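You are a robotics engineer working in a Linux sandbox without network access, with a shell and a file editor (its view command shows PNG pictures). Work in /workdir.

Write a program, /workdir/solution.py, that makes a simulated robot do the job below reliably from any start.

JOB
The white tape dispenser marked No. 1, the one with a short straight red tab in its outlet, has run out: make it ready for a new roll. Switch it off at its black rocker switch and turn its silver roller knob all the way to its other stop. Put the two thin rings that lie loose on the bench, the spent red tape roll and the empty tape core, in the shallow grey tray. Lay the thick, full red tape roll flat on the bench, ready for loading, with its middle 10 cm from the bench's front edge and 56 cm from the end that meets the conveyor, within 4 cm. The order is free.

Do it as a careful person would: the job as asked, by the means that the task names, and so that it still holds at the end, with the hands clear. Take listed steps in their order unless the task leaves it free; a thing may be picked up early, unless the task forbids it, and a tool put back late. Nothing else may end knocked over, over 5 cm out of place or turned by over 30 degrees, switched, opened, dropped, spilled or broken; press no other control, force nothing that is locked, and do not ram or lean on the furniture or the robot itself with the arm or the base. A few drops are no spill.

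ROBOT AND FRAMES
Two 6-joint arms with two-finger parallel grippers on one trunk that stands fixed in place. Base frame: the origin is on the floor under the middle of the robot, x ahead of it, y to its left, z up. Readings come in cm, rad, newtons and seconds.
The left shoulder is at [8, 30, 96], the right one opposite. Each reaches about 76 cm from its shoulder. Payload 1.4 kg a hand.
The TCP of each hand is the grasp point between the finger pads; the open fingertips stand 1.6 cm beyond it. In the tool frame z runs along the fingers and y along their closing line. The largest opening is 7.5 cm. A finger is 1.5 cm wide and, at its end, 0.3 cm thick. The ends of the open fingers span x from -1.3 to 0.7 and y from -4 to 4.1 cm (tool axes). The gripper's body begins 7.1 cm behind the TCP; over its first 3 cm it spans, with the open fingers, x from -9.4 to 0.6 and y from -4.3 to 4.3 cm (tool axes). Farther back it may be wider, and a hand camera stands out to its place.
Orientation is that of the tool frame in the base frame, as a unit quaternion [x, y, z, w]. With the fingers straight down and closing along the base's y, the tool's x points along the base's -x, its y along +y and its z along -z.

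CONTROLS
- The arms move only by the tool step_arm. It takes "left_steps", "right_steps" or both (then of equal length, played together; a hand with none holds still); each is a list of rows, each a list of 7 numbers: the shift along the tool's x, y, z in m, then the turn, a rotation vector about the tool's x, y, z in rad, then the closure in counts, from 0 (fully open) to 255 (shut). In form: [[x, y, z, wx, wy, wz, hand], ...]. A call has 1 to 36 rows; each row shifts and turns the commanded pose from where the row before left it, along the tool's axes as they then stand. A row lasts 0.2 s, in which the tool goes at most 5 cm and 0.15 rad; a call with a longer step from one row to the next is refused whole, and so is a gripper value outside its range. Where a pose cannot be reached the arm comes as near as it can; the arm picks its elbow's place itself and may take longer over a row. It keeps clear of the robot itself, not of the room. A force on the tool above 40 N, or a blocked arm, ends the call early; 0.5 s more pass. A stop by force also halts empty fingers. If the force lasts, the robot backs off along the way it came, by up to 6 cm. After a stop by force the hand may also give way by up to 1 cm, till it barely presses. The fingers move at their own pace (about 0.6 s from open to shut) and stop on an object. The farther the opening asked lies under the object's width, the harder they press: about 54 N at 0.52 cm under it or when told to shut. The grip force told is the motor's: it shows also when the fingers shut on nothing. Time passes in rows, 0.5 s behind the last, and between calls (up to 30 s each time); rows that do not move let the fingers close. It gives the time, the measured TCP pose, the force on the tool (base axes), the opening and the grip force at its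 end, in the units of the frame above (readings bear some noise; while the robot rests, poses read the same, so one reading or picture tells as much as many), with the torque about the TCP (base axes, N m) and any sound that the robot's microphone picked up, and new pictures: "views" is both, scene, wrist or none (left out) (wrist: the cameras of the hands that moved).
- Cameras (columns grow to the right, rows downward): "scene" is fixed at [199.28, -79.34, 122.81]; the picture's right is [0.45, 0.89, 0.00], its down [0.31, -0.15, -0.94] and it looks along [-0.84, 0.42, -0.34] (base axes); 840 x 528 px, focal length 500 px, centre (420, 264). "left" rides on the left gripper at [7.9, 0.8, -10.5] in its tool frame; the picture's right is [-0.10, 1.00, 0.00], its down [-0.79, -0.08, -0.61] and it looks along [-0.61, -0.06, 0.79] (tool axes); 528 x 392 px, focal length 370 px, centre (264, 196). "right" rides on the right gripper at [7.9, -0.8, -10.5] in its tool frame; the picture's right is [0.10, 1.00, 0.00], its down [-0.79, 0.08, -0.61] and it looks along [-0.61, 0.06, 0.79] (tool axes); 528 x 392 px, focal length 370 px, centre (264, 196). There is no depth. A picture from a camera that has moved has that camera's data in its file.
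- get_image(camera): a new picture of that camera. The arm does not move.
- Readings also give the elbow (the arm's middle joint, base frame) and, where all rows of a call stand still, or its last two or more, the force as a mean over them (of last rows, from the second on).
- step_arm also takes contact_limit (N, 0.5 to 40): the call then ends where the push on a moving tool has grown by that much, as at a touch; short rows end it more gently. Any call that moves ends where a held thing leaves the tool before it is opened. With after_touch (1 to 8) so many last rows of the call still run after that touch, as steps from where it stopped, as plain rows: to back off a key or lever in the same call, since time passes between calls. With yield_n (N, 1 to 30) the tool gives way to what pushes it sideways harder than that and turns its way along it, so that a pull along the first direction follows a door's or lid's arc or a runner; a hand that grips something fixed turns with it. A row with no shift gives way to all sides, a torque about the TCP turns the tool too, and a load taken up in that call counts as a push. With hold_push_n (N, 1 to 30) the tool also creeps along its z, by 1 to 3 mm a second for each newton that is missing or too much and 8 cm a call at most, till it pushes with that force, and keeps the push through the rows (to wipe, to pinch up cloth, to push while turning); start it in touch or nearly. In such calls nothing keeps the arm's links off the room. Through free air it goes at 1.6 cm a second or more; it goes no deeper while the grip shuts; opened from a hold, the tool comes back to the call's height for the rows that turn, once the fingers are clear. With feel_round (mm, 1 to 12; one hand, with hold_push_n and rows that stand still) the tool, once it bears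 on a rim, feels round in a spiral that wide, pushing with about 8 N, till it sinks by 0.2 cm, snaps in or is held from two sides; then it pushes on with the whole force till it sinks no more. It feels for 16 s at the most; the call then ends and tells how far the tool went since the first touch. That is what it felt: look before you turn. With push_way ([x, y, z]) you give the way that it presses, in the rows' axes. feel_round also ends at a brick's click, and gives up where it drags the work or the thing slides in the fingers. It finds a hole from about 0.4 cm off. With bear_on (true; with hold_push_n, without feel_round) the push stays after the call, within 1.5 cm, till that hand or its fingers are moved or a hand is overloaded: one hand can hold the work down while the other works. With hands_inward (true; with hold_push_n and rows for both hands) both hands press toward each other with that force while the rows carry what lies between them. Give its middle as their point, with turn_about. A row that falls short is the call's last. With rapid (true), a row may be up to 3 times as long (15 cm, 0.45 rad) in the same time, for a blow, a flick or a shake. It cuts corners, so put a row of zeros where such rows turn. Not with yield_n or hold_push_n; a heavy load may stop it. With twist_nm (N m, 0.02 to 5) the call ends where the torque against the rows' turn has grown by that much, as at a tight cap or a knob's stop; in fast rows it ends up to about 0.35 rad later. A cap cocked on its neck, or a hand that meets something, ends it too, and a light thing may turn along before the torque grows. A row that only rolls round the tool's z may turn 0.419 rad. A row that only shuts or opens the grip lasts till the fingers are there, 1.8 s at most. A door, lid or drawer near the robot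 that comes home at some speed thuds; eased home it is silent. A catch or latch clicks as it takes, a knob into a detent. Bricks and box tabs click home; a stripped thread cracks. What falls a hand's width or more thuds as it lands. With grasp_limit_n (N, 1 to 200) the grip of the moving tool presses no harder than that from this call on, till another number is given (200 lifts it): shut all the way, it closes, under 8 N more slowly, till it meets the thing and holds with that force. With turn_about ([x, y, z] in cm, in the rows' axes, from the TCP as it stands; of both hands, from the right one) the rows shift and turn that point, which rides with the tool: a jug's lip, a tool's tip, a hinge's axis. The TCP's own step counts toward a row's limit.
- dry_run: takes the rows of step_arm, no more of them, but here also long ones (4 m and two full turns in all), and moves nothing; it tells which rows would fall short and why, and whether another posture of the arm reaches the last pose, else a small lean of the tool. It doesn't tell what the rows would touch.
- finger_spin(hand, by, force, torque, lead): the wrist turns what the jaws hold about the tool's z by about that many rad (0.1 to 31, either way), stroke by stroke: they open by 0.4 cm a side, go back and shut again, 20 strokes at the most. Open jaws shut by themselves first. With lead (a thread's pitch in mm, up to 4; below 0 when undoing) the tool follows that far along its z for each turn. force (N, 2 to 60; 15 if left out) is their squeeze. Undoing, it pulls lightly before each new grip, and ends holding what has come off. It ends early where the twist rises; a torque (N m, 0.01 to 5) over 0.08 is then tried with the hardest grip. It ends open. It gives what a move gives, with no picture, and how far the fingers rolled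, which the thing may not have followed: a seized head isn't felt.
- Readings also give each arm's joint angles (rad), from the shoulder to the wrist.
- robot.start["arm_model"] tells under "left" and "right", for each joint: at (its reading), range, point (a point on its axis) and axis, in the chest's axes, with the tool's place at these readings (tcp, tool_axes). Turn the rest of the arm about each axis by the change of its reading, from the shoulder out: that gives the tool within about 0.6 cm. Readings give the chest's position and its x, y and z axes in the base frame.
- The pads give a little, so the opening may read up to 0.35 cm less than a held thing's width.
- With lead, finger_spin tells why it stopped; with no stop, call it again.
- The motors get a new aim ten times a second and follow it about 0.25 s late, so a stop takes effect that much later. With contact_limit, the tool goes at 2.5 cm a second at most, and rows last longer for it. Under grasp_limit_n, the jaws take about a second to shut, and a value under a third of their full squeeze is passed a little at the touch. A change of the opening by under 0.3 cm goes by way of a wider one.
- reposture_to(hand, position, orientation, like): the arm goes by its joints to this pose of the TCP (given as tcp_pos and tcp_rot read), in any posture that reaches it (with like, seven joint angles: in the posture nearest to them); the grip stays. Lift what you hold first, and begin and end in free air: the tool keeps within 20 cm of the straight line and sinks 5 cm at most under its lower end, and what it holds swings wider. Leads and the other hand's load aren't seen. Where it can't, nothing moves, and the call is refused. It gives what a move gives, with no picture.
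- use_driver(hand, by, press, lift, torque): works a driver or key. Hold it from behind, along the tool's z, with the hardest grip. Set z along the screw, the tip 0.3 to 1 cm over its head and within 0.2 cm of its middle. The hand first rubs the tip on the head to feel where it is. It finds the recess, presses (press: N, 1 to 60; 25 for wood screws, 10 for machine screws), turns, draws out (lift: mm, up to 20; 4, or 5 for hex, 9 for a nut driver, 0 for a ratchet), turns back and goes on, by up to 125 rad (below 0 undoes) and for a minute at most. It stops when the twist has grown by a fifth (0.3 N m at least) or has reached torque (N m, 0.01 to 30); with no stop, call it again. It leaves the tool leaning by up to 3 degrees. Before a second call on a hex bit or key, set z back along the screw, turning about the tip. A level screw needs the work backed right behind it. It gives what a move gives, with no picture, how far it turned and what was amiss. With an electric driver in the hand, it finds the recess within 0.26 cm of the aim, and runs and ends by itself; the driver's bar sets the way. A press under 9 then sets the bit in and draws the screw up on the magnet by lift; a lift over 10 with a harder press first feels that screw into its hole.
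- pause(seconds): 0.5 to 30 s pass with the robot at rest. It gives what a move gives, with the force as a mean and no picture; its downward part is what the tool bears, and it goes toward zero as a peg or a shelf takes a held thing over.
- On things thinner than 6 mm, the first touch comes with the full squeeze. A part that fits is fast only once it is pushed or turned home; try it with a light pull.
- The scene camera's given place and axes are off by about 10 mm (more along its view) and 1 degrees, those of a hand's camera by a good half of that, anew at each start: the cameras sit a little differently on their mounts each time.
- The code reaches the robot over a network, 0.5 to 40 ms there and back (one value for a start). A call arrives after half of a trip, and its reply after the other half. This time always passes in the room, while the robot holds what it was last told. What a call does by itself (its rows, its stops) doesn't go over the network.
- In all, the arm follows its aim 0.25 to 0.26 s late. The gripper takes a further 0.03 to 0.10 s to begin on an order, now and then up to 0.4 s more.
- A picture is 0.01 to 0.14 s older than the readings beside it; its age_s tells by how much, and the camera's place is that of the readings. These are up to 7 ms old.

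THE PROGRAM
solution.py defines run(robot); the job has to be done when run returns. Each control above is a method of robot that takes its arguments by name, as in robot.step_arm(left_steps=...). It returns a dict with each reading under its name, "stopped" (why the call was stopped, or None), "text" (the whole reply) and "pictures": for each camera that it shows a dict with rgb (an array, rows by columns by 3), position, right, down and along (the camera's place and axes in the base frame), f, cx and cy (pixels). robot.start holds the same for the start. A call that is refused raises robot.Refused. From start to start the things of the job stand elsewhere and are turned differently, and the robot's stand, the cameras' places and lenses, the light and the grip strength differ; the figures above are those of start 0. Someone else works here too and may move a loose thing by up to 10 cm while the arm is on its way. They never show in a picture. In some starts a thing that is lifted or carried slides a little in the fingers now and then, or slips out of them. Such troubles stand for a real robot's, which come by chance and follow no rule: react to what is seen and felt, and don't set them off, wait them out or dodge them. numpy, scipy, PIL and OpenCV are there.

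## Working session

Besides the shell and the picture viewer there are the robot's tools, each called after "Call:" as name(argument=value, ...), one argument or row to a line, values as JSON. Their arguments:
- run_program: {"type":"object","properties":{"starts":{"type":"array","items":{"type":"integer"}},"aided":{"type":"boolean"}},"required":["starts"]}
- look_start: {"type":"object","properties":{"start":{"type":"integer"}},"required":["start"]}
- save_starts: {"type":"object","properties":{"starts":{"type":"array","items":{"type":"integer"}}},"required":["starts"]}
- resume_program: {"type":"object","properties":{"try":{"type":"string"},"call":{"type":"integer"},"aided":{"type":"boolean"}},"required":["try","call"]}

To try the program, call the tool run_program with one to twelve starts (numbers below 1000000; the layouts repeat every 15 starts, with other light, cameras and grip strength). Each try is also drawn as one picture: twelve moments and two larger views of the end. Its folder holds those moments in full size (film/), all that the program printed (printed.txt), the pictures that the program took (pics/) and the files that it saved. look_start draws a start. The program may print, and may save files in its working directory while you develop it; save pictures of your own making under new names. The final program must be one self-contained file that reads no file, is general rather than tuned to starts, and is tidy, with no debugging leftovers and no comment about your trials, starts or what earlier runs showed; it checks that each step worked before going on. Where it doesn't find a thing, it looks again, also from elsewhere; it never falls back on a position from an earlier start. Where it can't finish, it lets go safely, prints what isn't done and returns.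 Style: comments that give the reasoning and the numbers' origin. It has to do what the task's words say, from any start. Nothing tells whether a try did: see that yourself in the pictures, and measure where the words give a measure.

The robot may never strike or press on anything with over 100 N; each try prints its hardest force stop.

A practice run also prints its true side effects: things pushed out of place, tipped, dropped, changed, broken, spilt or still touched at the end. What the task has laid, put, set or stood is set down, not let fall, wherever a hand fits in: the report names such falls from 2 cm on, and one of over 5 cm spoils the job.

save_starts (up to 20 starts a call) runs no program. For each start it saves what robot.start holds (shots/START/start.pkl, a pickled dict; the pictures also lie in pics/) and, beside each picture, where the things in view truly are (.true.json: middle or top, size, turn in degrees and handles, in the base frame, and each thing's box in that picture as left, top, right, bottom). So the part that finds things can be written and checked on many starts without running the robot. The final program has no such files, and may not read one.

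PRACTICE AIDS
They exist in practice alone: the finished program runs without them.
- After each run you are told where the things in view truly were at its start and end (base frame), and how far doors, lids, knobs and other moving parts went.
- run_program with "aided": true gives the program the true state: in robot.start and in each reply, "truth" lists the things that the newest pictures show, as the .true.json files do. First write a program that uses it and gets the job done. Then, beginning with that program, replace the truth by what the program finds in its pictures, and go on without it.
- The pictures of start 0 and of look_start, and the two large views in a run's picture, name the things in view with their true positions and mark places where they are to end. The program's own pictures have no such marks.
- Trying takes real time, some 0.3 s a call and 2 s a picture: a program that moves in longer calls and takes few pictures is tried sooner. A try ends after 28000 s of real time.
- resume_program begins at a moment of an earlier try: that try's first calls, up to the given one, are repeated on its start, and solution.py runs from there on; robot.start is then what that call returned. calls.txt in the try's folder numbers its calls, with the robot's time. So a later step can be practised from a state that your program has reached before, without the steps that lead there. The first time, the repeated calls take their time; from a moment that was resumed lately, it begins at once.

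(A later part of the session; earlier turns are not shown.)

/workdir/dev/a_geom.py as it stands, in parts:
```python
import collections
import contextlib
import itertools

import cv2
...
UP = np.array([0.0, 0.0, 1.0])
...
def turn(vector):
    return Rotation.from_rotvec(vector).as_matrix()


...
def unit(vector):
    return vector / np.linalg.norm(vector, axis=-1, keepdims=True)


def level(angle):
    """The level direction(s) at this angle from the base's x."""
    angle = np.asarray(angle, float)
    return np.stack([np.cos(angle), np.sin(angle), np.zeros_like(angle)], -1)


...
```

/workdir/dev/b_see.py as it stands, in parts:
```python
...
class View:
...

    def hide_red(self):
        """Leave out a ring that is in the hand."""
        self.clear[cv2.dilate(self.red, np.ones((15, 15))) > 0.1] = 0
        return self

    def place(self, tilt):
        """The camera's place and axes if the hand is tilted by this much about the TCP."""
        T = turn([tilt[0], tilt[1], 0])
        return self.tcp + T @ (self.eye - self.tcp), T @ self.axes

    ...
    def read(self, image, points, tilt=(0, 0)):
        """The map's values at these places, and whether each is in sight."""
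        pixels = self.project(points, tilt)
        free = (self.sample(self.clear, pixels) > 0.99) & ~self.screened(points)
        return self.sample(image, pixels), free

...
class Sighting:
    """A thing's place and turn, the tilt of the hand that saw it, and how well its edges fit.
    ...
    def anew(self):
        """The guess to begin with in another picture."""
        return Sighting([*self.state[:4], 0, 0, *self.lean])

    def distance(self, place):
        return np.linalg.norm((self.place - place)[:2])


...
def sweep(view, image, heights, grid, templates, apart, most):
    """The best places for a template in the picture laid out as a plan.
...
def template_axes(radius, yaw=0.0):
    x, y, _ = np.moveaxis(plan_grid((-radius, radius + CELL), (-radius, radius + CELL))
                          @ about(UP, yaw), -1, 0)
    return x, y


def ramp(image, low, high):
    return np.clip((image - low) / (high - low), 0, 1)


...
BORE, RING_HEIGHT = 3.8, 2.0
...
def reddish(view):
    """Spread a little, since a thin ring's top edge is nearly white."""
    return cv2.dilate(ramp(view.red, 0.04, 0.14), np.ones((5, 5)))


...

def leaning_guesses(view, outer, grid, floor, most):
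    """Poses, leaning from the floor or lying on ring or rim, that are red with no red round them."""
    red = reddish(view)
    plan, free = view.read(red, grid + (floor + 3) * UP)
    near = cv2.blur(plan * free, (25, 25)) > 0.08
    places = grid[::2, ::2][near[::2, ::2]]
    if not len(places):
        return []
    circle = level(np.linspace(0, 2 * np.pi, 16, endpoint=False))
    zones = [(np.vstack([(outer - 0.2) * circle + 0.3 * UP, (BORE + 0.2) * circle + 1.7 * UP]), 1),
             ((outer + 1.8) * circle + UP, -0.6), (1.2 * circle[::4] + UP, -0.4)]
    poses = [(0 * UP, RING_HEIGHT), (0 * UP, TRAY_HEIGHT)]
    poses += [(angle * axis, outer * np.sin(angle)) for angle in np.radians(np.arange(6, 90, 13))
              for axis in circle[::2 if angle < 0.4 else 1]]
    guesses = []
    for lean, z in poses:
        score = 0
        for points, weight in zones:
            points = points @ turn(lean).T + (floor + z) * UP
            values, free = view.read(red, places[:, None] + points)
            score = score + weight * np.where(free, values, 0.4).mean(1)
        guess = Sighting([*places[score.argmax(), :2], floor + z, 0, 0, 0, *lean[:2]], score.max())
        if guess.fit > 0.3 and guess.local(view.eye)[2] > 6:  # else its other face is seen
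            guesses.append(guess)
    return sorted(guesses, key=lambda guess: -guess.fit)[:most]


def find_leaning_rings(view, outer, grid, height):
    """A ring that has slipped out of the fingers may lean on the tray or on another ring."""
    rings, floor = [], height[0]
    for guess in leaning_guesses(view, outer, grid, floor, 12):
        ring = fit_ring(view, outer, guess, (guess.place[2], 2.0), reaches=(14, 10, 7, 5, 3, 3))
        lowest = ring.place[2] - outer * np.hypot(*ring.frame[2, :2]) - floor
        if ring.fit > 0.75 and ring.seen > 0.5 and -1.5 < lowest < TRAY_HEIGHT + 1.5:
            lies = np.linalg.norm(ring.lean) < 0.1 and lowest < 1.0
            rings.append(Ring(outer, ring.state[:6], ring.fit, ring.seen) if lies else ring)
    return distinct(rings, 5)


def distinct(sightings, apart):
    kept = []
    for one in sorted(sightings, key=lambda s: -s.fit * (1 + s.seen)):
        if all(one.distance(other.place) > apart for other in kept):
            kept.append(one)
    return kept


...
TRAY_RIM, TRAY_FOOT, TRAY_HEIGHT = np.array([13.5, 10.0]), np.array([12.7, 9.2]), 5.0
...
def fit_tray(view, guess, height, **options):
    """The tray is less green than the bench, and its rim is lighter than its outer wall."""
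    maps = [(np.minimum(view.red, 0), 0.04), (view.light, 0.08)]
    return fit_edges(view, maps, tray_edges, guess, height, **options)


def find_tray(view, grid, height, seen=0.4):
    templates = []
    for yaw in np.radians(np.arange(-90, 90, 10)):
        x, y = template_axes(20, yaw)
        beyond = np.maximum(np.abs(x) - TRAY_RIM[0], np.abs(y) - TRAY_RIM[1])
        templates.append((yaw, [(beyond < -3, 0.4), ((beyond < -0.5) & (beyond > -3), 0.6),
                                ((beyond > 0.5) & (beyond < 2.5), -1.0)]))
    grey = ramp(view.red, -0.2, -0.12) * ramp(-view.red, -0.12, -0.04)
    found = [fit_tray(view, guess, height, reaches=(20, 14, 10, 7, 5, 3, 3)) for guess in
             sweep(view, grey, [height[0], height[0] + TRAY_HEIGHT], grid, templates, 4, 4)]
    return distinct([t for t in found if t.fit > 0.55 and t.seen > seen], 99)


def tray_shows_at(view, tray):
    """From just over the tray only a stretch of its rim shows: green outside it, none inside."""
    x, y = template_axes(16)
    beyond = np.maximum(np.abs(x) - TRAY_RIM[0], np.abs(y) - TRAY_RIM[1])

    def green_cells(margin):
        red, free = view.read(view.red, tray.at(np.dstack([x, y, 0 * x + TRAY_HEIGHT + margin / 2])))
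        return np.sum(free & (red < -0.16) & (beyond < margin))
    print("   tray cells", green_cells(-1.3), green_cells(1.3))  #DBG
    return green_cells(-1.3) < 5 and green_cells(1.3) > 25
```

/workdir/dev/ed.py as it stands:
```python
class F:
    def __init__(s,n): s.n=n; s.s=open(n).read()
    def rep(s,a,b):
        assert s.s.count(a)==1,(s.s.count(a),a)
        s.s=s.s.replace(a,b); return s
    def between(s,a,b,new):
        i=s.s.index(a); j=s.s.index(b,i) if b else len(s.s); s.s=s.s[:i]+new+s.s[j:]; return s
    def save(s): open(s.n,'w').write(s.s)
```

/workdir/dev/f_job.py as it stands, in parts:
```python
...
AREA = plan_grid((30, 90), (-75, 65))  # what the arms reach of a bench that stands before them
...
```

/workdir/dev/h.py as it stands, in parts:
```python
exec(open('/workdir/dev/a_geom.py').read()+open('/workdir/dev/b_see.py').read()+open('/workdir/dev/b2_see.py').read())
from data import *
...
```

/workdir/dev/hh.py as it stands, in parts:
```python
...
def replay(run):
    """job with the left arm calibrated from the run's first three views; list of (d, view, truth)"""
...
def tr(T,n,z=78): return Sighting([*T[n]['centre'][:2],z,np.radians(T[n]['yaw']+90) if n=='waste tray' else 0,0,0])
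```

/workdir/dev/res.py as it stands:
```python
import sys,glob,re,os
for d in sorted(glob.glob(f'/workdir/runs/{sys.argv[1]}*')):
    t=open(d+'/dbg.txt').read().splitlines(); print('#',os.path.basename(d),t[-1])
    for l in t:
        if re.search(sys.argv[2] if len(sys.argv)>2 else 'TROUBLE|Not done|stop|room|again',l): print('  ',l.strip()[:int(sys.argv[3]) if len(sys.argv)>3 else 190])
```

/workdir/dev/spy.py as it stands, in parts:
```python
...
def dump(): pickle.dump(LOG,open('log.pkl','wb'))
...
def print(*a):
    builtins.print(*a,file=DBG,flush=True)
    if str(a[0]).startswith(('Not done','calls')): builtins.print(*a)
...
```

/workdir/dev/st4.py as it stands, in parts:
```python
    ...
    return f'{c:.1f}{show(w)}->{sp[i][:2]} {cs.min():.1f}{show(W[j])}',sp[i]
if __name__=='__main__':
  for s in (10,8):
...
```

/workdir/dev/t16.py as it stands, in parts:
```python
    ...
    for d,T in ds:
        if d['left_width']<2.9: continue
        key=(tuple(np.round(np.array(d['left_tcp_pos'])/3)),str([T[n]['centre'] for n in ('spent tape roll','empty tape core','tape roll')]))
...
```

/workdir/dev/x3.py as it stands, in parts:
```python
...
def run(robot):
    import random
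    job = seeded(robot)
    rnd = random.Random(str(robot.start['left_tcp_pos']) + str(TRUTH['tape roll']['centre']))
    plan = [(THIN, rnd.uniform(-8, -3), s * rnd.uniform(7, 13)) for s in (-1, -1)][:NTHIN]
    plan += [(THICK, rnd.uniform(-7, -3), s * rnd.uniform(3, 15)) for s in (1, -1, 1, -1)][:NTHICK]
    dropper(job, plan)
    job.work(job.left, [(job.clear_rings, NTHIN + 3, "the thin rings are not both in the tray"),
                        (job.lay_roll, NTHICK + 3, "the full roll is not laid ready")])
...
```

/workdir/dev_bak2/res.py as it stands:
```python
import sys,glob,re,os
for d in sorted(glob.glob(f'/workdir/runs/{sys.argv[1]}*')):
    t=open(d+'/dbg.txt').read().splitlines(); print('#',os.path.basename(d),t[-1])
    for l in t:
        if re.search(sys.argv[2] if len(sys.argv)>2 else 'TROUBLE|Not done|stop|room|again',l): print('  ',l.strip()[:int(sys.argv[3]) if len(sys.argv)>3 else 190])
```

Call:
run_program(
  starts=[19,16],
  aided=true,
)

```text
start 19: the program ran to its end; ended at 751 s after 328 calls; force stops 0; side effects: roll on the floor; roll was dropped, not set down; picture: runs/016_start19/film.png
truly, at the start (base frame, cm): first dispenser power switch middle [51.2, -31.1, 93.9], turned to 7.0 degrees (shut -7.0, open 7.0); first dispenser roller knob middle [50.8, -25.3, 94.6], turned to 70.0 degrees (shut -70.0, open 70.0); spent tape roll middle [54.5, -9.0, 79.0], turned -90.0 degrees; waste tray middle [65.0, 9.0, 80.5], turned -90.0 degrees; empty tape core middle [65.0, -9.0, 79.0], turned -90.0 degrees; tape roll middle [59.6, 27.6, 79.0], turned 177.0 degrees; tape tab middle [46.1, -25.9, 85.9], its own corners [[43.0, -25.3, 85.6], [43.3, -27.3, 85.6], [49.2, -26.5, 86.0], [48.9, -24.5, 86.0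]], 100% lying open; second dispenser roller knob middle [52.6, -39.3, 94.6], turned to 70.0 degrees (shut -70.0, open 70.0); second dispenser power switch middle [53.0, -45.1, 93.9], turned to 7.0 degrees (shut -7.0, open 7.0); first tape dispenser middle [58.3, -25.9, 85.7], turned -82.0 degrees; tape scrap middle [50.5, -49.9, 78.0], its own corners [[48.3, -48.5, 78.1], [47.9, -50.2, 78.1], [52.7, -51.3, 78.0], [53.1, -49.5, 78.0]], 100% lying open; second tape dispenser middle [60.1, -39.9, 85.7], turned -82.0 degrees; first dispenser reel hub middle [66.5, -23.8, 91.0], turned to 0.0 degrees (shut 0.0, open 360.0); cable clip box middle [76.5, 30.4, 86.4], turned -89.0 degrees; cable clip box middle [76.5, 30.6, 83.2], turned -91.0 degrees; cloudy plastic tub middle [76.5, 30.5, 83.5], turned -90.0 degrees
truly, at the end (base frame, cm): first dispenser power switch middle [51.2, -31.1, 93.9], turned to 7.0 degrees (shut -7.0, open 7.0); first dispenser roller knob middle [50.8, -25.3, 94.6], turned to 70.0 degrees (shut -70.0, open 70.0); spent tape roll middle [73.6, 2.4, 82.6], turned 180.0 degrees; waste tray middle [64.9, 9.0, 80.5], turned -90.0 degrees; empty tape core middle [60.0, 10.7, 79.4], turned -6.0 degrees; tape tab middle [46.1, -25.9, 85.9], its own corners [[43.0, -25.3, 85.6], [43.3, -27.3, 85.6], [49.2, -26.5, 86.0], [48.9, -24.5, 86.0]], 100% lying open; second dispenser roller knob middle [52.6, -39.3, 94.6], turned to 70.0 degrees (shut -70.0, open 70.0); first dispenser tab length key middle [55.6, -30.5, 93.6], slid to -0.0 (shut 0.0, open 0.2); first dispenser short length key middle [57.5, -30.2, 93.6], slid to -0.0 (shut 0.0, open 0.2); second dispenser power switch middle [53.0, -45.1, 93.9], turned to 7.0 degrees (shut -7.0, open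 7.0); first tape dispenser middle [58.3, -25.9, 85.7], turned -82.0 degrees; first dispenser long length key middle [59.4, -30.0, 93.6], slid to -0.0 (shut 0.0, open 0.2); tape scrap middle [50.5, -49.9, 78.0], its own corners [[48.3, -48.5, 78.1], [47.9, -50.2, 78.1], [52.7, -51.3, 78.0], [53.1, -49.5, 78.0]], 100% lying open; second tape dispenser middle [60.1, -39.9, 85.7], turned -82.0 degrees; second dispenser short length key middle [59.3, -44.2, 93.6], slid to -0.0 (shut 0.0, open 0.2); second dispenser long length key middle [61.2, -44.0, 93.6], slid to -0.0 (shut 0.0, open 0.2)
truly, parts that move: first dispenser power switch turns from -7 (shut) to 7 (open) degrees: 7 at the start, 7 to 7 on the way, 7 at the end; first dispenser roller knob turns from -70 (shut) to 70 (open) degrees: 70 at the start, 70 to 70 on the way, 70 at the end; second dispenser roller knob turns from -70 (shut) to 70 (open) degrees: 70 at the start, 70 to 70 on the way, 70 at the end; second dispenser power switch turns from -7 (shut) to 7 (open) degrees: 7 at the start, 7 to 7 on the way, 7 at the end; first dispenser reel hub turns from 0 (shut) to 360 (open) degrees: 0 at the start, 0 to 0 on the way, 0 at the end; second dispenser reel hub turns from 0 (shut) to 360 (open) degrees: 0.1 at the start, 0.1 to 0.1 on the way, 0.1 at the end; first dispenser tab length key slides from 0 (shut) to 2 (open) mm: -0 at the start, -0 to -0 on the way, -0 at the end; first dispenser short length key slides from 0 (shut) to 2 (open) mm: -0 at the start, -0 to -0 on the way, -0 at the end
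Not done: the thin rings are not both in the tray (not both thin rings are to be seen in the tray).
Not done: the full roll is not laid ready (the full roll is not to be seen).
calls 329 time 751.1 real 862 cpu 314

start 16: the program ran to its end; ended at 603 s after 316 calls; force stops 0; side effects: none; picture: runs/016_start16/film.png
truly, at the start (base frame, cm): first dispenser roller knob middle [50.8, -20.3, 94.6], turned to 70.0 degrees (shut -70.0, open 70.0); spent tape roll middle [53.4, -5.4, 79.0], turned 0.0 degrees; waste tray middle [65.0, 14.0, 80.5], turned -90.0 degrees; empty tape core middle [65.0, -4.0, 79.0], turned -90.0 degrees; tape roll middle [53.5, 40.4, 79.0], turned -88.0 degrees; tape tab middle [46.1, -20.9, 85.9], its own corners [[43.0, -20.3, 85.6], [43.3, -22.3, 85.6], [49.2, -21.5, 86.0], [48.9, -19.5, 86.0]], 100% lying open; short tape strip middle [47.5, -34.9, 78.8], its own corners [[55.5, -32.9, 74.6], [55.7, -34.9, 74.6], [51.0, -35.5, 86.0], [50.8, -33.5, 86.0]], 56% lying open; second dispenser roller knob middle [52.6, -34.3, 94.6], turned to 70.0 degrees (shut -70.0, open 70.0); first tape dispenser middle [58.3, -20.9, 85.7], turned -82.0 degrees; tape scrap middle [50.1, -49.6, 78.0], its own corners [[48.4, -49.1, 78.0], [48.9, -51.0, 78.0], [51.9, -50.1, 78.0], [51.3, -48.2, 78.0]], 100% lying open; second tape dispenser middle [60.1, -34.9, 85.7], turned -82.0 degrees; cable clip box middle [76.5, 35.4, 86.4], turned -89.0 degrees; first dispenser reel hub middle [66.5, -18.8, 91.0], turned to 0.0 degrees (shut 0.0, open 360.0); second dispenser reel hub middle [68.3, -32.8, 91.0], turned to 0.1 degrees (shut 0.0, open 360.0); cable clip box middle [76.5, 35.6, 83.2], turned -91.0 degrees; cloudy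 plastic tub middle [76.5, 35.5, 83.5], turned -90.0 degrees
truly, at the end (base frame, cm): first dispenser roller knob middle [50.8, -20.3, 94.6], turned to 70.0 degrees (shut -70.0, open 70.0); spent tape roll middle [61.7, 19.6, 79.4], turned -28.0 degrees; waste tray middle [64.2, 14.6, 80.5], turned -90.0 degrees; empty tape core middle [70.8, 9.6, 79.4], turned -60.0 degrees; tape roll middle [57.9, -4.8, 79.0], turned -75.0 degrees; bench dispenser corner top [103.0, -7.0, 78.0], turned -90.0 degrees; tape tab middle [46.1, -20.9, 85.9], its own corners [[43.0, -20.3, 85.6], [43.3, -22.3, 85.6], [49.2, -21.5, 86.0], [48.9, -19.5, 86.0]], 100% lying open; short tape strip middle [47.5, -34.9, 78.8], its own corners [[55.5, -32.9, 74.6], [55.7, -34.9, 74.6], [51.0, -35.5, 86.0], [50.8, -33.5, 86.0]], 56% lying open; second dispenser roller knob middle [52.6, -34.3, 94.6], turned to 70.0 degrees (shut -70.0, open 70.0); first dispenser feed key middle [53.7, -25.7, 93.6], slid to -0.0 (shut 0.0, open 0.2); first dispenser tab length key middle [55.6, -25.5, 93.6], slid to -0.0 (shut 0.0, open 0.2); tape scrap middle [50.5, -44.9, 78.0], its own corners [[48.3, -43.5, 78.1], [47.9, -45.2, 78.1], [52.7, -46.3, 78.0], [53.1, -44.5, 78.0]], 100% lying open; first dispenser short length key middle [57.5, -25.2, 93.6], slid to -0.0 (shut 0.0, open 0.2); first tape dispenser middle [58.3, -20.9, 85.7], turned -82.0 degrees; tape scrap middle [50.1, -49.6, 78.0], its own corners [[48.4, -49.1, 78.0], [48.9, -51.0, 78.0], [51.9, -50.1, 78.0], [51.3, -48.2, 78.0]], 100% lying open; first dispenser long length key middle [59.4, -25.0, 93.6], slid to -0.0 (shut 0.0, open 0.2)
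truly, parts that move: first dispenser roller knob turns from -70 (shut) to 70 (open) degrees: 70 at the start, 70 to 70 on the way, 70 at the end; second dispenser roller knob turns from -70 (shut) to 70 (open) degrees: 70 at the start, 70 to 70 on the way, 70 at the end; first dispenser reel hub turns from 0 (shut) to 360 (open) degrees: 0 at the start, 0 to 0 on the way, 0 at the end; second dispenser reel hub turns from 0 (shut) to 360 (open) degrees: 0.1 at the start, 0.1 to 0.1 on the way, 0.1 at the end; first dispenser tab length key slides from 0 (shut) to 2 (open) mm: -0 at the start, -0 to -0 on the way, -0 at the end; first dispenser short length key slides from 0 (shut) to 2 (open) mm: -0 at the start, -0 to -0 on the way, -0 at the end; first dispenser long length key slides from 0 (shut) to 2 (open) mm: -0 at the start, -0 to -0 on the way, -0 at the end; second dispenser mode switch turns from -7 (shut) to 7 (open) degrees: -7 at the start, -7 to -7 on the way, -7 at the end
calls 317 time 603.3 real 720 cpu 209
```

```bash
cd /workdir/dev; python res.py 016 'TROUBLE [^d]|DROP|Not done|stop|room|lean|pinch|low|goal' 220
```

```text
# 016_start16 calls 317 time 603.3 real 720 cpu 209
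   pinch left 0.3 1.2 [f-1 p30 a210 s7]
   DROP -4.022007915965361 -8.747795499866589 [f-1 p30 a210 s7] #26 spen[59.5, 6.5, 82.1]47 empt[65.0, -4.0, 79.0]0 tape[53.5, 40.4, 79.0]0 wast[65.0, 14.0, 80.5]0
   survey 3 lean [65.23 14.56 77.57]0.94/0.87 [65.02 -3.4  78.29]0.94/1.00 [60.14  6.35 81.19][-47.5    0.65]0.94/1.00 [53.38 40.29 78.91]0.89/0.90 -0.00 #36 spen[59.5, 6.5, 82.1]47 empt[65.0, -4.0, 79.0]0 tape[53.5, 40.4, 
   pinch left 6.4 7.3 [f-1 p30 a250 s28]
   pinch left 7.0 7.9 [f-1 p30 a230 s28]
   pinch left 9.5 11.2 [f-1 p20 a220 s35]
   TROUBLE there is no way to take hold of a ring and set it down #45 spen[59.5, 6.5, 82.1]47 empt[65.0, -4.0, 79.0]0 tape[53.5, 40.4, 79.0]0 wast[65.0, 14.0, 80.5]0
   survey 3 lean [65.23 14.5  77.59]0.95/0.88 [60.13  6.39 81.24][-47.53   0.63]0.96/0.98 [65.01 -3.46 78.3 ]0.94/1.00 [53.26 40.18 78.99]0.92/0.91 -0.00 #55 spen[59.5, 6.5, 82.1]47 empt[65.0, -4.0, 79.0]0 tape[53.5, 40.4, 
   pinch left 5.4 6.3 [f-1 p30 a220 s21]
   pinch left 4.7 5.9 [f1 p40 a180 s7]
   pinch left 6.9 7.9 [f-1 p30 a260 s28]
   TROUBLE there is no way to take hold of a ring and set it down #63 spen[59.5, 6.5, 82.1]47 empt[65.0, -4.0, 79.0]0 tape[53.5, 40.4, 79.0]0 wast[65.0, 14.0, 80.5]0
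   survey 3 lean [65.18 14.54 77.56]0.95/0.87 [64.92 -3.29 78.3 ]0.94/1.00 [59.48  5.82 80.97][-47.63   1.6 ]0.92/0.99 [53.17 40.26 78.96]0.92/0.92 -0.00 #73 spen[59.5, 6.5, 82.1]47 empt[65.0, -4.0, 79.0]0 tape[53.5, 40.4, 
   pinch left 7.5 8.4 [f-1 p30 a260 s28]
   pinch left 7.3 8.2 [f-1 p30 a230 s28]
   pinch left 8.8 9.7 [f-1 p30 a230 s35]
   low [-0.02 -0.11  0.03] [-12.9   2.1   0.5] 0.3 #98 spen[63.1, 18.0, 79.9]6 empt[65.0, -4.0, 79.0]0 tape[53.5, 40.4, 79.0]0 wast[65.0, 13.9, 80.5]0
   pinch left 3.3 8.8 [f-1 p40 a190 s21]
   low [ 0.88 -0.22  0.81] [-5.9  2.   3.7] 0.18 #134 spen[63.4, 17.8, 79.4]0 empt[69.5, 10.1, 80.4]15 tape[53.5, 40.4, 79.0]0 wast[65.6, 13.6, 80.5]0
   goal [58.65 -3.93 77.47] [53.98 40.38 78.23]
   pinch left 0.2 0.3 [f-1 p40 a280 s0]
   DROP -4.706160401759773 6.487572647020145 [f-1 p40 a260 s0] #166 spen[63.3, 17.8, 79.4]0 empt[68.4, 10.3, 79.4]0 tape[60.4, 19.7, 83.1]16 wast[65.4, 13.6, 80.5]0
   survey 3 lean [65.54 13.72 77.41]0.80/0.88 [69.67 10.31 77.28]0.93/1.00 [59.97 20.21 81.39][15.88  3.11]0.90/0.92 0.02 #176 spen[63.3, 17.8, 79.4]0 empt[68.4, 10.3, 79.4]0 tape[60.4, 19.7, 83.1]16 wast[65.4, 13.6, 80.5]0
   goal [58.65 -3.93 77.2 ] [59.97 20.21 81.39]
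   pinch left 0.0 0.2 [f-1 p40 a260 s0]
   DROP -6.200619759830629 -5.389380478922517 [f-1 p40 a240 s0] #194 spen[63.6, 18.4, 79.4]0 empt[71.7, 10.1, 79.4]0 tape[58.7, 9.2, 81.7]23 wast[65.4, 13.6, 80.5]0
   TROUBLE the tray is not to be seen #215 spen[63.6, 18.4, 79.4]0 empt[71.7, 10.1, 79.4]0 tape[58.7, 9.2, 81.7]23 wast[65.4, 13.6, 80.5]0
   room -0.7324346866274034
   survey 3 lean [75.39 13.66 77.46]0.56/0.61 [72.51 10.25 76.81]0.94/0.83 [63.79 18.78 77.63]0.96/0.59 [58.54  9.19 80.06][-24.02   2.65]0.80/0.90 -0.02 #225 spen[63.6, 18.4, 79.4]0 empt[71.7, 10.1, 79.4]0 tape[58.7, 9.2, 
   goal [58.65 -3.93 77.2 ] [58.54  9.19 80.06]
   pinch left 0.0 0.2 [f-1 p40 a230 s0]
   DROP -4.995316150724136 9.27630590834215 [f-1 p40 a230 s7] #243 spen[62.6, 19.2, 79.4]0 empt[70.9, 9.2, 79.4]0 tape[70.4, 19.2, 82.4]23 wast[64.3, 14.2, 80.5]0
   survey 3 lean [63.9  14.45 77.52]0.86/0.85 [72.14  9.3  77.24]0.95/1.00 [61.99 19.51 77.79]0.92/0.94 0.01 #253 spen[62.6, 19.2, 79.4]0 empt[70.9, 9.2, 79.4]0 tape[70.4, 19.2, 82.4]23 wast[64.3, 14.2, 80.5]0
   survey 1 lean [63.9  14.45 77.2 ]0.86/0.85 [72.14  9.3  77.24]0.95/1.00 [61.99 19.51 77.79]0.92/0.94 [70.19 20.26 80.87][22.51  6.98]0.76/0.95 0.01 #255 spen[62.6, 19.2, 79.4]0 empt[70.9, 9.2, 79.4]0 tape[70.4, 19.2, 82.
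   goal [58.65 -3.93 77.2 ] [70.19 20.26 80.87]
   pinch left 5.5 5.7 [f-1 p40 a230 s28]
   DROP -5.06741277759661 -11.226834712161056 [f-1 p40 a240 s0] #273 spen[61.7, 19.4, 79.4]0 empt[70.8, 9.5, 79.4]0 tape[59.3, -0.2, 81.7]27 wast[64.2, 14.5, 80.5]0
   survey 3 lean [64.42 15.13 77.44]0.89/0.85 [61.65 20.01 77.96]1.00/1.00 [72.16  9.69 77.14]1.00/0.96 [59.4   1.18 80.79][27.85  1.42]0.87/1.00 -0.00 #283 spen[61.7, 19.4, 79.4]0 empt[70.8, 9.5, 79.4]0 tape[59.3, -0.2, 81
   goal [58.65 -3.93 77.2 ] [59.4   1.18 80.79]
   pinch left 2.4 2.6 [f-1 p40 a200 s21]
   low [ 1.05 -0.73  1.39] [-9.1  6.3  5.6] 2.42 #302 spen[61.7, 19.6, 79.4]0 empt[70.8, 9.6, 79.4]0 tape[58.9, -5.3, 79.0]0 wast[64.2, 14.6, 80.5]0
   goal [58.65 -3.93 77.2 ] [58.81 -4.4  78.24]
# 016_start19 calls 329 time 751.1 real 862 cpu 314
   pinch left 0.5 1.4 [f-1 p30 a190 s7]
   DROP -6.523669259181549 -10.202051833492586 [f-1 p30 a200 s7] #26 spen[73.6, 2.3, 82.6]90 empt[65.0, -9.0, 79.0]0 tape[59.6, 27.6, 79.0]0 wast[65.0, 9.0, 80.5]0
   survey 3 lean [65.59 10.12 77.75]0.93/0.88 [66.34 -8.37 77.58]0.99/0.81 [58.65 28.92 78.89]1.00/1.00 0.04 #36 spen[73.7, 2.3, 82.6]90 empt[65.0, -9.0, 79.0]0 tape[59.6, 27.6, 79.0]0 wast[65.0, 9.0, 80.5]0
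   survey 1 lean [65.59 10.12 78.33]0.93/0.88 [66.34 -8.37 77.58]0.99/0.81 [58.65 28.92 78.89]1.00/1.00 0.04 #38 spen[73.7, 2.3, 82.6]90 empt[65.0, -9.0, 79.0]0 tape[59.6, 27.6, 79.0]0 wast[65.0, 9.0, 80.5]0
   survey 1 lean [65.59 10.12 78.33]0.93/0.88 [66.34 -8.37 77.58]0.99/0.81 [58.65 28.92 78.89]1.00/1.00 0.04 #40 spen[73.7, 2.3, 82.6]90 empt[65.0, -9.0, 79.0]0 tape[59.6, 27.6, 79.0]0 wast[65.0, 9.0, 80.5]0
   survey 1 lean [65.59 10.12 78.33]0.93/0.88 [65.45 -8.51 78.24]1.00/1.00 [58.65 28.92 78.89]1.00/1.00 0.04 #42 spen[73.7, 2.3, 82.6]90 empt[65.0, -9.0, 79.0]0 tape[59.6, 27.6, 79.0]0 wast[65.0, 9.0, 80.5]0
   survey 1 lean [65.59 10.12 78.33]0.93/0.88 [65.45 -8.51 78.24]1.00/1.00 [58.65 28.92 78.89]1.00/1.00 0.04 #44 spen[73.7, 2.3, 82.6]90 empt[65.0, -9.0, 79.0]0 tape[59.6, 27.6, 79.0]0 wast[65.0, 9.0, 80.5]0
   survey 1 lean [65.59 10.12 78.33]0.93/0.88 [65.45 -8.51 78.24]1.00/1.00 [58.65 28.92 78.89]1.00/1.00 0.04 #47 spen[73.7, 2.3, 82.6]90 empt[65.0, -9.0, 79.0]0 tape[59.6, 27.6, 79.0]0 wast[65.0, 9.0, 80.5]0
   pinch left 4.8 6.2 [f-1 p40 a180 s28]
   low [ 0.41 -0.14  0.57] [-4.2  1.3  5.6] 0.28 #70 spen[73.8, 2.3, 82.6]90 empt[61.6, 9.7, 79.6]3 tape[59.6, 27.6, 79.0]0 wast[65.0, 9.0, 80.5]0
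   survey 3 lean [65.49 10.28 77.76]0.96/0.92 [61.98 10.55 77.82]1.00/1.00 [58.83 28.93 78.72]1.00/1.00 0.03 #83 spen[73.6, 2.4, 82.6]90 empt[61.1, 9.9, 79.4]0 tape[59.6, 27.6, 79.0]0 wast[64.9, 9.1, 80.5]0
   survey 1 lean [65.49 10.28 78.1 ]0.96/0.92 [61.98 10.55 77.82]1.00/1.00 [58.83 28.93 78.72]1.00/1.00 0.03 #85 spen[73.6, 2.4, 82.6]90 empt[61.1, 9.9, 79.4]0 tape[59.6, 27.6, 79.0]0 wast[64.9, 9.1, 80.5]0
   survey 1 lean [65.49 10.28 78.1 ]0.96/0.92 [61.98 10.55 77.82]1.00/1.00 [58.83 28.93 78.72]1.00/1.00 0.03 #88 spen[73.6, 2.4, 82.6]90 empt[61.1, 9.9, 79.4]0 tape[59.6, 27.6, 79.0]0 wast[64.9, 9.1, 80.5]0
   survey 1 lean [65.49 10.28 78.1 ]0.96/0.92 [61.98 10.55 77.82]1.00/1.00 [58.83 28.93 78.72]1.00/1.00 0.03 #90 spen[73.6, 2.4, 82.6]90 empt[61.1, 9.9, 79.4]0 tape[59.6, 27.6, 79.0]0 wast[64.9, 9.1, 80.5]0
   survey 1 lean [65.49 10.28 78.1 ]0.96/0.92 [61.98 10.55 77.82]1.00/1.00 [58.83 28.93 78.72]1.00/1.00 0.03 #92 spen[73.6, 2.4, 82.6]90 empt[61.1, 9.9, 79.4]0 tape[59.6, 27.6, 79.0]0 wast[64.9, 9.1, 80.5]0
   survey 1 lean [65.49 10.28 78.1 ]0.96/0.92 [61.98 10.55 77.82]1.00/1.00 [58.83 28.93 78.72]1.00/1.00 0.03 #95 spen[73.6, 2.4, 82.6]90 empt[61.1, 9.9, 79.4]0 tape[59.6, 27.6, 79.0]0 wast[64.9, 9.1, 80.5]0
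   TROUBLE not both thin rings are to be seen in the tray #95 spen[73.6, 2.4, 82.6]90 empt[61.1, 9.9, 79.4]0 tape[59.6, 27.6, 79.0]0 wast[64.9, 9.1, 80.5]0
   room -0.14061153775416058
   survey 3 lean [65.46 10.24 77.74]0.97/0.88 [61.97 10.54 77.81]1.00/1.00 [59.21 28.79 78.48]0.98/1.00 0.03 #105 spen[73.6, 2.4, 82.6]90 empt[61.1, 9.9, 79.4]0 tape[59.6, 27.6, 79.0]0 wast[64.9, 9.1, 80.5]0
   survey 1 lean [65.46 10.24 78.1 ]0.97/0.88 [61.97 10.54 77.81]1.00/1.00 [59.21 28.79 78.48]0.98/1.00 0.03 #107 spen[73.6, 2.4, 82.6]90 empt[61.1, 9.9, 79.4]0 tape[59.6, 27.6, 79.0]0 wast[64.9, 9.1, 80.5]0
   survey 1 lean [65.46 10.24 78.1 ]0.97/0.88 [61.97 10.54 77.81]1.00/1.00 [59.21 28.79 78.48]0.98/1.00 0.03 #109 spen[73.6, 2.4, 82.6]90 empt[61.1, 9.9, 79.4]0 tape[59.6, 27.6, 79.0]0 wast[64.9, 9.1, 80.5]0
   survey 1 lean [65.46 10.24 78.1 ]0.97/0.88 [61.97 10.54 77.81]1.00/1.00 [59.21 28.79 78.48]0.98/1.00 0.03 #111 spen[73.6, 2.4, 82.6]90 empt[61.1, 9.9, 79.4]0 tape[59.6, 27.6, 79.0]0 wast[64.9, 9.1, 80.5]0
   survey 1 lean [65.46 10.24 78.1 ]0.97/0.88 [61.97 10.54 77.81]1.00/1.00 [59.21 28.79 78.48]0.98/1.00 0.03 #113 spen[73.6, 2.4, 82.6]90 empt[61.1, 9.9, 79.4]0 tape[59.6, 27.6, 79.0]0 wast[64.9, 9.1, 80.5]0
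   survey 1 lean [65.46 10.24 78.1 ]0.97/0.88 [61.97 10.54 77.81]1.00/1.00 [59.21 28.79 78.48]0.98/1.00 0.03 #116 spen[73.6, 2.4, 82.6]90 empt[61.1, 9.9, 79.4]0 tape[59.6, 27.6, 79.0]0 wast[64.9, 9.1, 80.5]0
   TROUBLE not both thin rings are to be seen in the tray #116 spen[73.6, 2.4, 82.6]90 empt[61.1, 9.9, 79.4]0 tape[59.6, 27.6, 79.0]0 wast[64.9, 9.1, 80.5]0
   room -0.2101511687675739
   survey 3 lean [65.48 10.26 77.74]0.96/0.89 [61.97 10.56 77.81]1.00/1.00 [58.94 28.92 78.74]0.99/1.00 0.03 #126 spen[73.6, 2.4, 82.6]90 empt[61.1, 9.9, 79.4]0 tape[59.6, 27.6, 79.0]0 wast[64.9, 9.1, 80.5]0
   survey 1 lean [65.48 10.26 78.1 ]0.96/0.89 [61.97 10.56 77.81]1.00/1.00 [58.94 28.92 78.74]0.99/1.00 0.03 #128 spen[73.6, 2.4, 82.6]90 empt[61.1, 9.9, 79.4]0 tape[59.6, 27.6, 79.0]0 wast[64.9, 9.1, 80.5]0
   survey 1 lean [65.48 10.26 78.1 ]0.96/0.89 [61.97 10.56 77.81]1.00/1.00 [58.94 28.92 78.74]0.99/1.00 0.03 #130 spen[73.6, 2.4, 82.6]90 empt[61.1, 9.9, 79.4]0 tape[59.6, 27.6, 79.0]0 wast[64.9, 9.1, 80.5]0
   survey 1 lean [65.48 10.26 78.1 ]0.96/0.89 [61.97 10.56 77.81]1.00/1.00 [58.94 28.92 78.74]0.99/1.00 0.03 #132 spen[73.6, 2.4, 82.6]90 empt[61.1, 9.9, 79.4]0 tape[59.6, 27.6, 79.0]0 wast[64.9, 9.1, 80.5]0
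   survey 1 lean [65.48 10.26 78.1 ]0.96/0.89 [61.97 10.56 77.81]1.00/1.00 [58.94 28.92 78.74]0.99/1.00 0.03 #134 spen[73.6, 2.4, 82.6]90 empt[61.1, 9.9, 79.4]0 tape[59.6, 27.6, 79.0]0 wast[64.9, 9.1, 80.5]0
   survey 1 lean [65.48 10.26 78.1 ]0.96/0.89 [61.97 10.56 77.81]1.00/1.00 [58.94 28.92 78.74]0.99/1.00 0.03 #137 spen[73.6, 2.4, 82.6]90 empt[61.1, 9.9, 79.4]0 tape[59.6, 27.6, 79.0]0 wast[64.9, 9.1, 80.5]0
   TROUBLE not both thin rings are to be seen in the tray #137 spen[73.6, 2.4, 82.6]90 empt[61.1, 9.9, 79.4]0 tape[59.6, 27.6, 79.0]0 wast[64.9, 9.1, 80.5]0
   room -0.24890934671492504
   Not done: the thin rings are not both in the tray (not both thin rings are to be seen in the tray).
   survey 3 lean [65.5  10.24 77.73]0.96/0.91 [62.   10.53 77.86]1.00/1.00 [58.98 28.89 78.7 ]0.99/1.00 0.03 #147 spen[73.6, 2.4, 82.6]90 empt[61.1, 9.9, 79.4]0 tape[59.6, 27.6, 79.0]0 wast[64.9, 9.1, 80.5]0
   survey 1 lean [65.5  10.24 78.1 ]0.96/0.91 [62.   10.53 77.86]1.00/1.00 [58.98 28.89 78.7 ]0.99/1.00 0.03 #149 spen[73.6, 2.4, 82.6]90 empt[61.1, 9.9, 79.4]0 tape[59.6, 27.6, 79.0]0 wast[64.9, 9.1, 80.5]0
   survey 1 lean [65.5  10.24 78.1 ]0.96/0.91 [62.   10.53 77.86]1.00/1.00 [58.98 28.89 78.7 ]0.99/1.00 0.03 #151 spen[73.6, 2.4, 82.6]90 empt[61.1, 9.9, 79.4]0 tape[59.6, 27.6, 79.0]0 wast[64.9, 9.1, 80.5]0
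   survey 1 lean [65.5  10.24 78.1 ]0.96/0.91 [62.   10.53 77.86]1.00/1.00 [58.98 28.89 78.7 ]0.99/1.00 0.03 #153 spen[73.6, 2.4, 82.6]90 empt[61.1, 9.9, 79.4]0 tape[59.6, 27.6, 79.0]0 wast[64.9, 9.1, 80.5]0
   survey 1 lean [65.5  10.24 78.1 ]0.96/0.91 [62.   10.53 77.86]1.00/1.00 [58.98 28.89 78.7 ]0.99/1.00 0.03 #155 spen[73.6, 2.4, 82.6]90 empt[61.1, 9.9, 79.4]0 tape[59.6, 27.6, 79.0]0 wast[64.9, 9.1, 80.5]0
   survey 1 lean [65.5  10.24 78.1 ]0.96/0.91 [62.   10.53 77.86]1.00/1.00 [58.98 28.89 78.7 ]0.99/1.00 0.03 #158 spen[73.6, 2.4, 82.6]90 empt[61.1, 9.9, 79.4]0 tape[59.6, 27.6, 79.0]0 wast[64.9, 9.1, 80.5]0
   goal [58.87 -8.97 78.1 ] [58.98 28.89 78.7 ]
   pinch left 0.2 0.6 [f-1 p40 a220 s0]
   DROP -5.775698833854676 5.175933458116024 [f-1 p40 a250 s0] #176 spen[73.6, 2.4, 82.6]90 empt[61.1, 9.9, 79.4]0 tape[60.3, 14.0, 82.7]15 wast[64.9, 9.1, 80.5]0
   survey 3 lean [65.95 10.67 77.51]0.98/0.71 [60.28 15.13 81.47][15.53  2.01]0.93/0.91 0.04 #186 spen[73.6, 2.4, 82.6]90 empt[61.1, 9.9, 79.4]0 tape[60.3, 14.0, 82.7]15 wast[64.9, 9.1, 80.5]0
   goal [58.87 -8.97 77.88] [60.28 15.13 81.47]
   pinch left 0.3 0.6 [f-1 p40 a270 s0]
   DROP -3.505771444533031 -5.070509537306053 [f-1 p40 a240 s0] #206 spen[73.6, 2.4, 82.6]90 empt[61.0, 9.9, 79.4]0 tape[62.9, 6.0, 80.9]14 wast[64.9, 9.0, 80.5]0
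   TROUBLE the tray is not to be seen #228 spen[73.6, 2.4, 82.6]90 empt[61.0, 9.9, 79.4]0 tape[62.9, 6.0, 80.9]14 wast[64.9, 9.0, 80.5]0
   room -0.1977394722527226
   survey 5 lean [67.15  7.32 77.89]0.81/0.41 [62.94  7.64 79.78][14.7   8.31]0.92/0.94 -1.52 #242 spen[73.6, 2.4, 82.6]90 empt[61.0, 9.9, 79.4]0 tape[62.9, 6.0, 80.9]14 wast[64.9, 9.0, 80.5]0
   goal [58.87 -8.97 77.88] [62.94  7.64 79.78]
   pinch left inf inf [f-1 p0 a0 s0]
   TROUBLE there is no way to take hold of a ring and set it down #243 spen[73.6, 2.4, 82.6]90 empt[61.0, 9.9, 79.4]0 tape[62.9, 6.0, 80.9]14 wast[64.9, 9.0, 80.5]0
   TROUBLE the tray is not to be seen #263 spen[73.6, 2.4, 82.6]90 empt[61.0, 9.9, 79.4]0 tape[62.9, 6.0, 80.9]14 wast[64.9, 9.0, 80.5]0
   survey 7 lean [32.1  53.99 77.88]0.59/0.42 [62.83  7.64 80.19][14.86  7.57]0.97/0.91 -1.54 #281 spen[73.6, 2.4, 82.6]90 empt[61.0, 9.9, 79.4]0 tape[62.9, 6.0, 80.9]14 wast[64.9, 9.0, 80.5]0
   survey 1 lean [32.1  53.99 77.88]0.59/0.42 [62.83  7.64 80.19][14.86  7.57]0.97/0.91 -1.54 #284 spen[73.6, 2.4, 82.6]90 empt[61.0, 9.9, 79.4]0 tape[62.9, 6.0, 80.9]14 wast[64.9, 9.0, 80.5]0
   goal [58.87 -8.97 77.88] [62.83  7.64 80.19]
   pinch left 0.6 0.9 [f1 p40 a100 s7]
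   DROP -5.753938593674834 10.915497342027118 [f1 p40 a140 s0] #302 spen[73.6, 2.4, 82.6]90 empt[60.0, 10.7, 79.4]0 tape[41.9, 58.1, 1.0]0 wast[64.9, 9.0, 80.5]0
   survey 3 lean [65.48 10.2  77.68]0.96/0.91 [60.94 11.21 77.72]1.00/1.00 0.03 #312 spen[73.6, 2.4, 82.6]90 empt[60.0, 10.7, 79.4]0 tape[41.9, 58.1, 1.0]0 wast[64.9, 9.0, 80.5]0
   survey 1 lean [65.48 10.2  77.88]0.96/0.91 [60.94 11.21 77.72]1.00/1.00 0.03 #314 spen[73.6, 2.4, 82.6]90 empt[60.0, 10.7, 79.4]0 tape[41.9, 58.1, 1.0]0 wast[64.9, 9.0, 80.5]0
   survey 1 lean [65.48 10.2  77.88]0.96/0.91 [60.94 11.21 77.72]1.00/1.00 0.03 #317 spen[73.6, 2.4, 82.6]90 empt[60.0, 10.7, 79.4]0 tape[41.9, 58.1, 1.0]0 wast[64.9, 9.0, 80.5]0
   survey 1 lean [65.48 10.2  77.88]0.96/0.91 [60.94 11.21 77.72]1.00/1.00 0.03 #319 spen[73.6, 2.4, 82.6]90 empt[60.0, 10.7, 79.4]0 tape[41.9, 58.1, 1.0]0 wast[64.9, 9.0, 80.5]0
   survey 1 lean [65.48 10.2  77.88]0.96/0.91 [60.94 11.21 77.72]1.00/1.00 0.03 #321 spen[73.6, 2.4, 82.6]90 empt[60.0, 10.7, 79.4]0 tape[41.9, 58.1, 1.0]0 wast[64.9, 9.0, 80.5]0
   survey 1 lean [65.48 10.2  77.88]0.96/0.91 [60.94 11.21 77.72]1.00/1.00 0.03 #324 spen[73.6, 2.4, 82.6]90 empt[60.0, 10.7, 79.4]0 tape[41.9, 58.1, 1.0]0 wast[64.9, 9.0, 80.5]0
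   TROUBLE the full roll is not to be seen #324 spen[73.6, 2.4, 82.6]90 empt[60.0, 10.7, 79.4]0 tape[41.9, 58.1, 1.0]0 wast[64.9, 9.0, 80.5]0
   room -0.09355633403351549
   Not done: the full roll is not laid ready (the full roll is not to be seen).
```

```bash
cd /workdir/dev
python view.py 016_start19 '3[2468]clea,4[27]clea,21[0-9]lay_' 4 0.75
```

```text
(no output)
```

View /tmp/a.png

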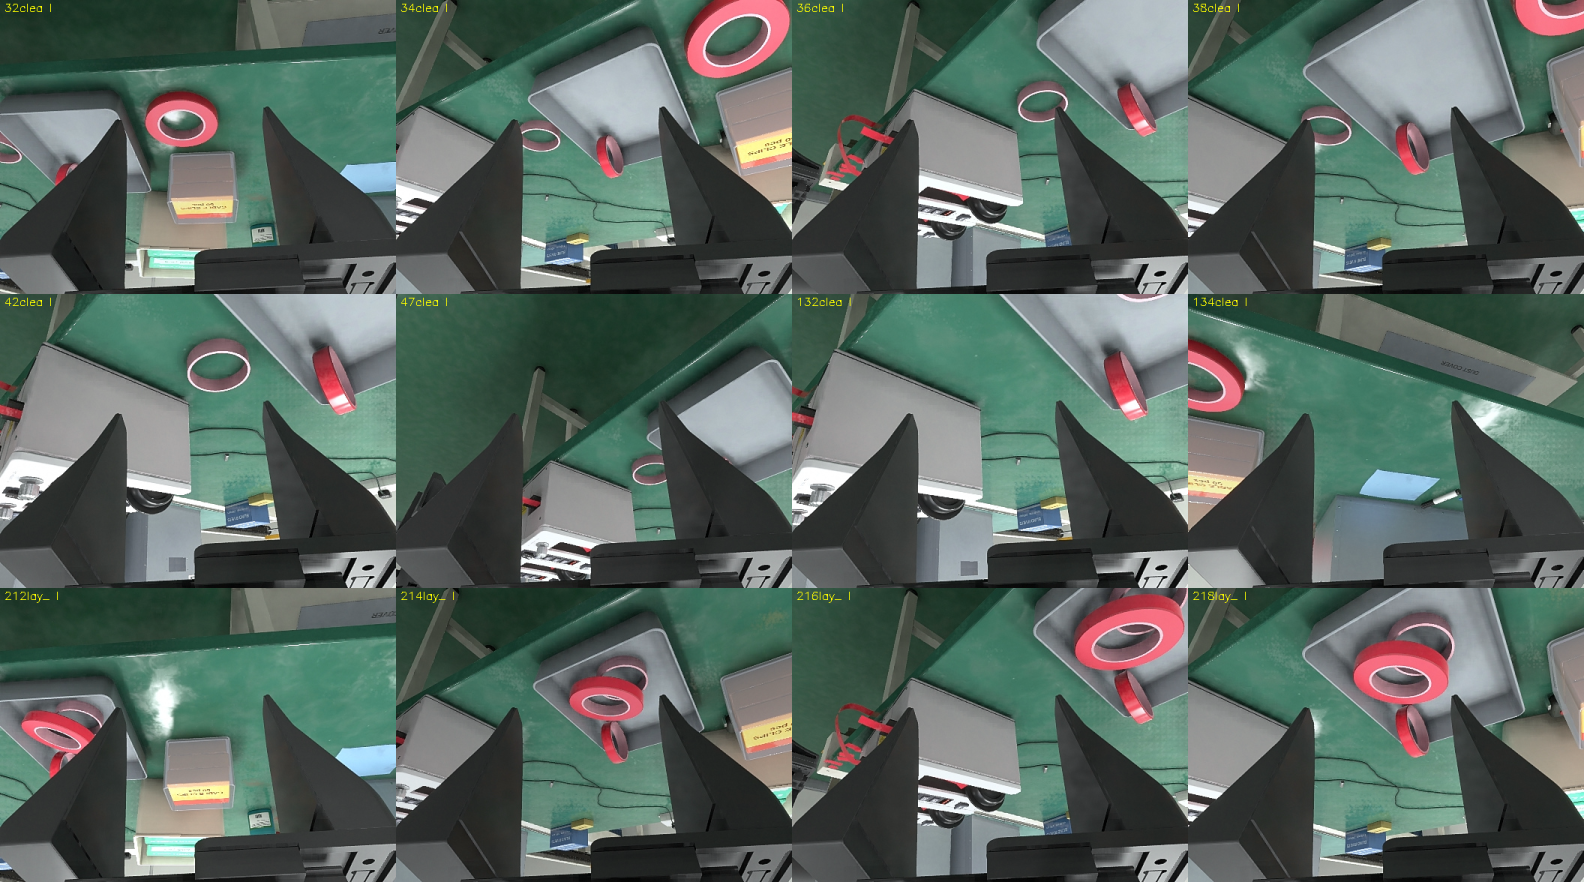

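```bash
cd /workdir/dev; python - <<'E'
from ed import F
f=F('b_see.py')
f.between('    def hide_red(self):','    def place(self, tilt):','''    def without_red(self):
        """The same view with the rings left out, since they may lie over other things."""
        view = copy.copy(self)
        view.clear, view.tray = self.clear * (cv2.dilate(self.red, np.ones((9, 9))) < 0.1), None
        return view

''')
f.between('def leaning_guesses(','def find_leaning_rings','''def leaning_guesses(view, outer, grid, floor, most):
    """Poses, leaning from the floor or lying on ring or rim, that are red with no red round them."""
    red = reddish(view)
    plan, free = view.read(red, grid + (floor + 3) * UP)
    places = grid[::2, ::2][cv2.blur(plan * free, (17, 17))[::2, ::2] > 0.06] + floor * UP
    circle = level(np.linspace(0, 2 * np.pi, 16, endpoint=False))
    body = np.vstack([(outer - 0.2) * circle + 0.3 * UP, (BORE + 0.2) * circle + 1.7 * UP])
    rays = unit(places + 3 * UP - view.eye)
    aside = unit(np.cross(rays, UP))
    across = circle[:, :2] @ np.stack([aside, np.cross(rays, aside)], 1)
    poses = [(0 * UP, RING_HEIGHT), (0 * UP, TRAY_HEIGHT)]
    poses += [(angle * axis, outer * np.sin(angle)) for angle in np.radians(np.arange(6, 91, 12))
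              for axis in circle[::2 if angle < 0.4 else 1]]

    def redness(points):
        values, free = view.read(red, points)
        return np.where(free, values, 0.4).mean(1)
    guesses = []
    for lean, z in poses if len(places) else ():
        frame = turn(lean)
        middles, axial = (places + z * UP + frame[:, 2])[:, None], np.abs(across @ frame[:, 2:])
        outline = outer * np.sqrt(1 - axial ** 2) + axial * RING_HEIGHT / 2
        facing = -rays @ frame[:, 2]  # the bore is seen through from a cosine of 0.5 on
        score = (redness(places[:, None] + z * UP + body @ frame.T)
                 - 0.6 * redness(middles + across * (outline + 1.2))
                 - 0.4 * redness(middles + 0.8 * across[:, ::4]) * (facing > 0.5)) * (facing > 0.15)
        if score.max() > 0.3:
            guesses.append(Sighting([*places[score.argmax()] + z * UP, 0, 0, 0, *lean[:2]],
                                    score.max()))
    return sorted(guesses, key=lambda guess: -guess.fit)[:most]


''')
f.between('def find_tray(view','def tray_shows_at','''def find_tray(view, grid, height, last=None, seen=0.35):
    view, templates = view.without_red(), []
    for yaw in np.radians(np.arange(-90, 90, 10)):
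        x, y = template_axes(20, yaw)
        beyond = np.maximum(np.abs(x) - TRAY_RIM[0], np.abs(y) - TRAY_RIM[1])
        templates.append((yaw, [(beyond < -3, 0.4), ((beyond < -0.5) & (beyond > -3), 0.6),
                                ((beyond > 0.5) & (beyond < 2.5), -1.0)]))
    grey = ramp(view.red, -0.2, -0.12) * ramp(-view.red, -0.12, -0.04)
    guesses = sweep(view, grey, [height[0], height[0] + TRAY_HEIGHT], grid, templates, 4, 4)
    found = [fit_tray(view, guess, height, reaches=(20, 14, 10, 7, 5, 3, 3))
             for guess in guesses + ([] if last is None else [last.anew()])]
    return distinct([t for t in found if t.fit > TRAYFIT and t.seen > seen], 99)


''')
f.s=f.s.replace('TRAYFIT','0.5')
f.save()
F('a_geom.py').rep('import contextlib\n','import contextlib\nimport copy\n').save()
E
cat > t21.py <<'E'
# tray finder statistics on all survey views of some runs
from hh import *
import sys,glob,os
from multiprocessing import Pool
def one(run):
    J,V,ds=replay(run); out=[]
    for d,T in ds:
        if d['left_width']<7.3 or d['left_tcp_pos'][2]<94: continue
        v=V(d); t=tr(T,'waste tray')
        for r in find_tray(v,AREA,(78.2,.5),seen=0.2):
            out.append((run,d['tag'],round(r.distance(t.place),1),round(abs((r.yaw-t.yaw+np.pi/2)%np.pi-np.pi/2),2),round(r.fit,2),round(r.seen,2)))
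        if len(out)>40: pass
    return out
if __name__=='__main__':
    res=sum(Pool(4).map(one,sys.argv[1:]),[])
    good=[r for r in res if r[2]<2.2 and r[3]<.15]; bad=[r for r in res if r not in good]
    print(len(good),'good; fit pct',np.percentile([r[4] for r in good],[1,5,10,25,50]),'seen',np.percentile([r[5] for r in good],[1,5,25,50]))
    print(len(bad),'bad'); [print(b) for b in sorted(bad,key=lambda b:-b[4]*b[5])[:14]]
    pickle.dump(res,open('/tmp/t21.pkl','wb'))
E
nproc; OMP_NUM_THREADS=1 timeout 560 python t21.py 016_start19 016_start16 012_start34 012_start32 2>&1 | tail -20
```

```text
2
155 good; fit pct [0.92 0.93 0.96 0.99 1.  ] seen [0.24 0.25 0.35 0.64]
18 bad
('012_start34', '284lay_', 5.3, 1.55, 1.0, 0.32)
('012_start34', '197lay_', 5.7, 1.55, 1.0, 0.31)
('012_start34', '288lay_', 56.4, 0.01, 0.74, 0.39)
('016_start19', '44clea', 56.9, 1.55, 0.68, 0.42)
('016_start19', '113clea', 56.9, 1.55, 0.68, 0.42)
('016_start19', '134clea', 56.7, 1.55, 0.68, 0.42)
('016_start19', '225lay_', 56.9, 1.55, 0.68, 0.42)
('016_start19', '321lay_', 56.9, 1.55, 0.68, 0.42)
('016_start16', '212lay_', 54.2, 1.55, 0.68, 0.42)
('012_start34', '201lay_', 57.0, 1.56, 0.68, 0.42)
('016_start19', '92clea', 56.8, 1.55, 0.69, 0.41)
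('016_start19', '155lay_', 56.8, 1.55, 0.69, 0.41)
('012_start34', '222lay_', 56.4, 0.01, 0.71, 0.39)
('012_start34', '244lay_', 56.4, 0.01, 0.71, 0.39)
```

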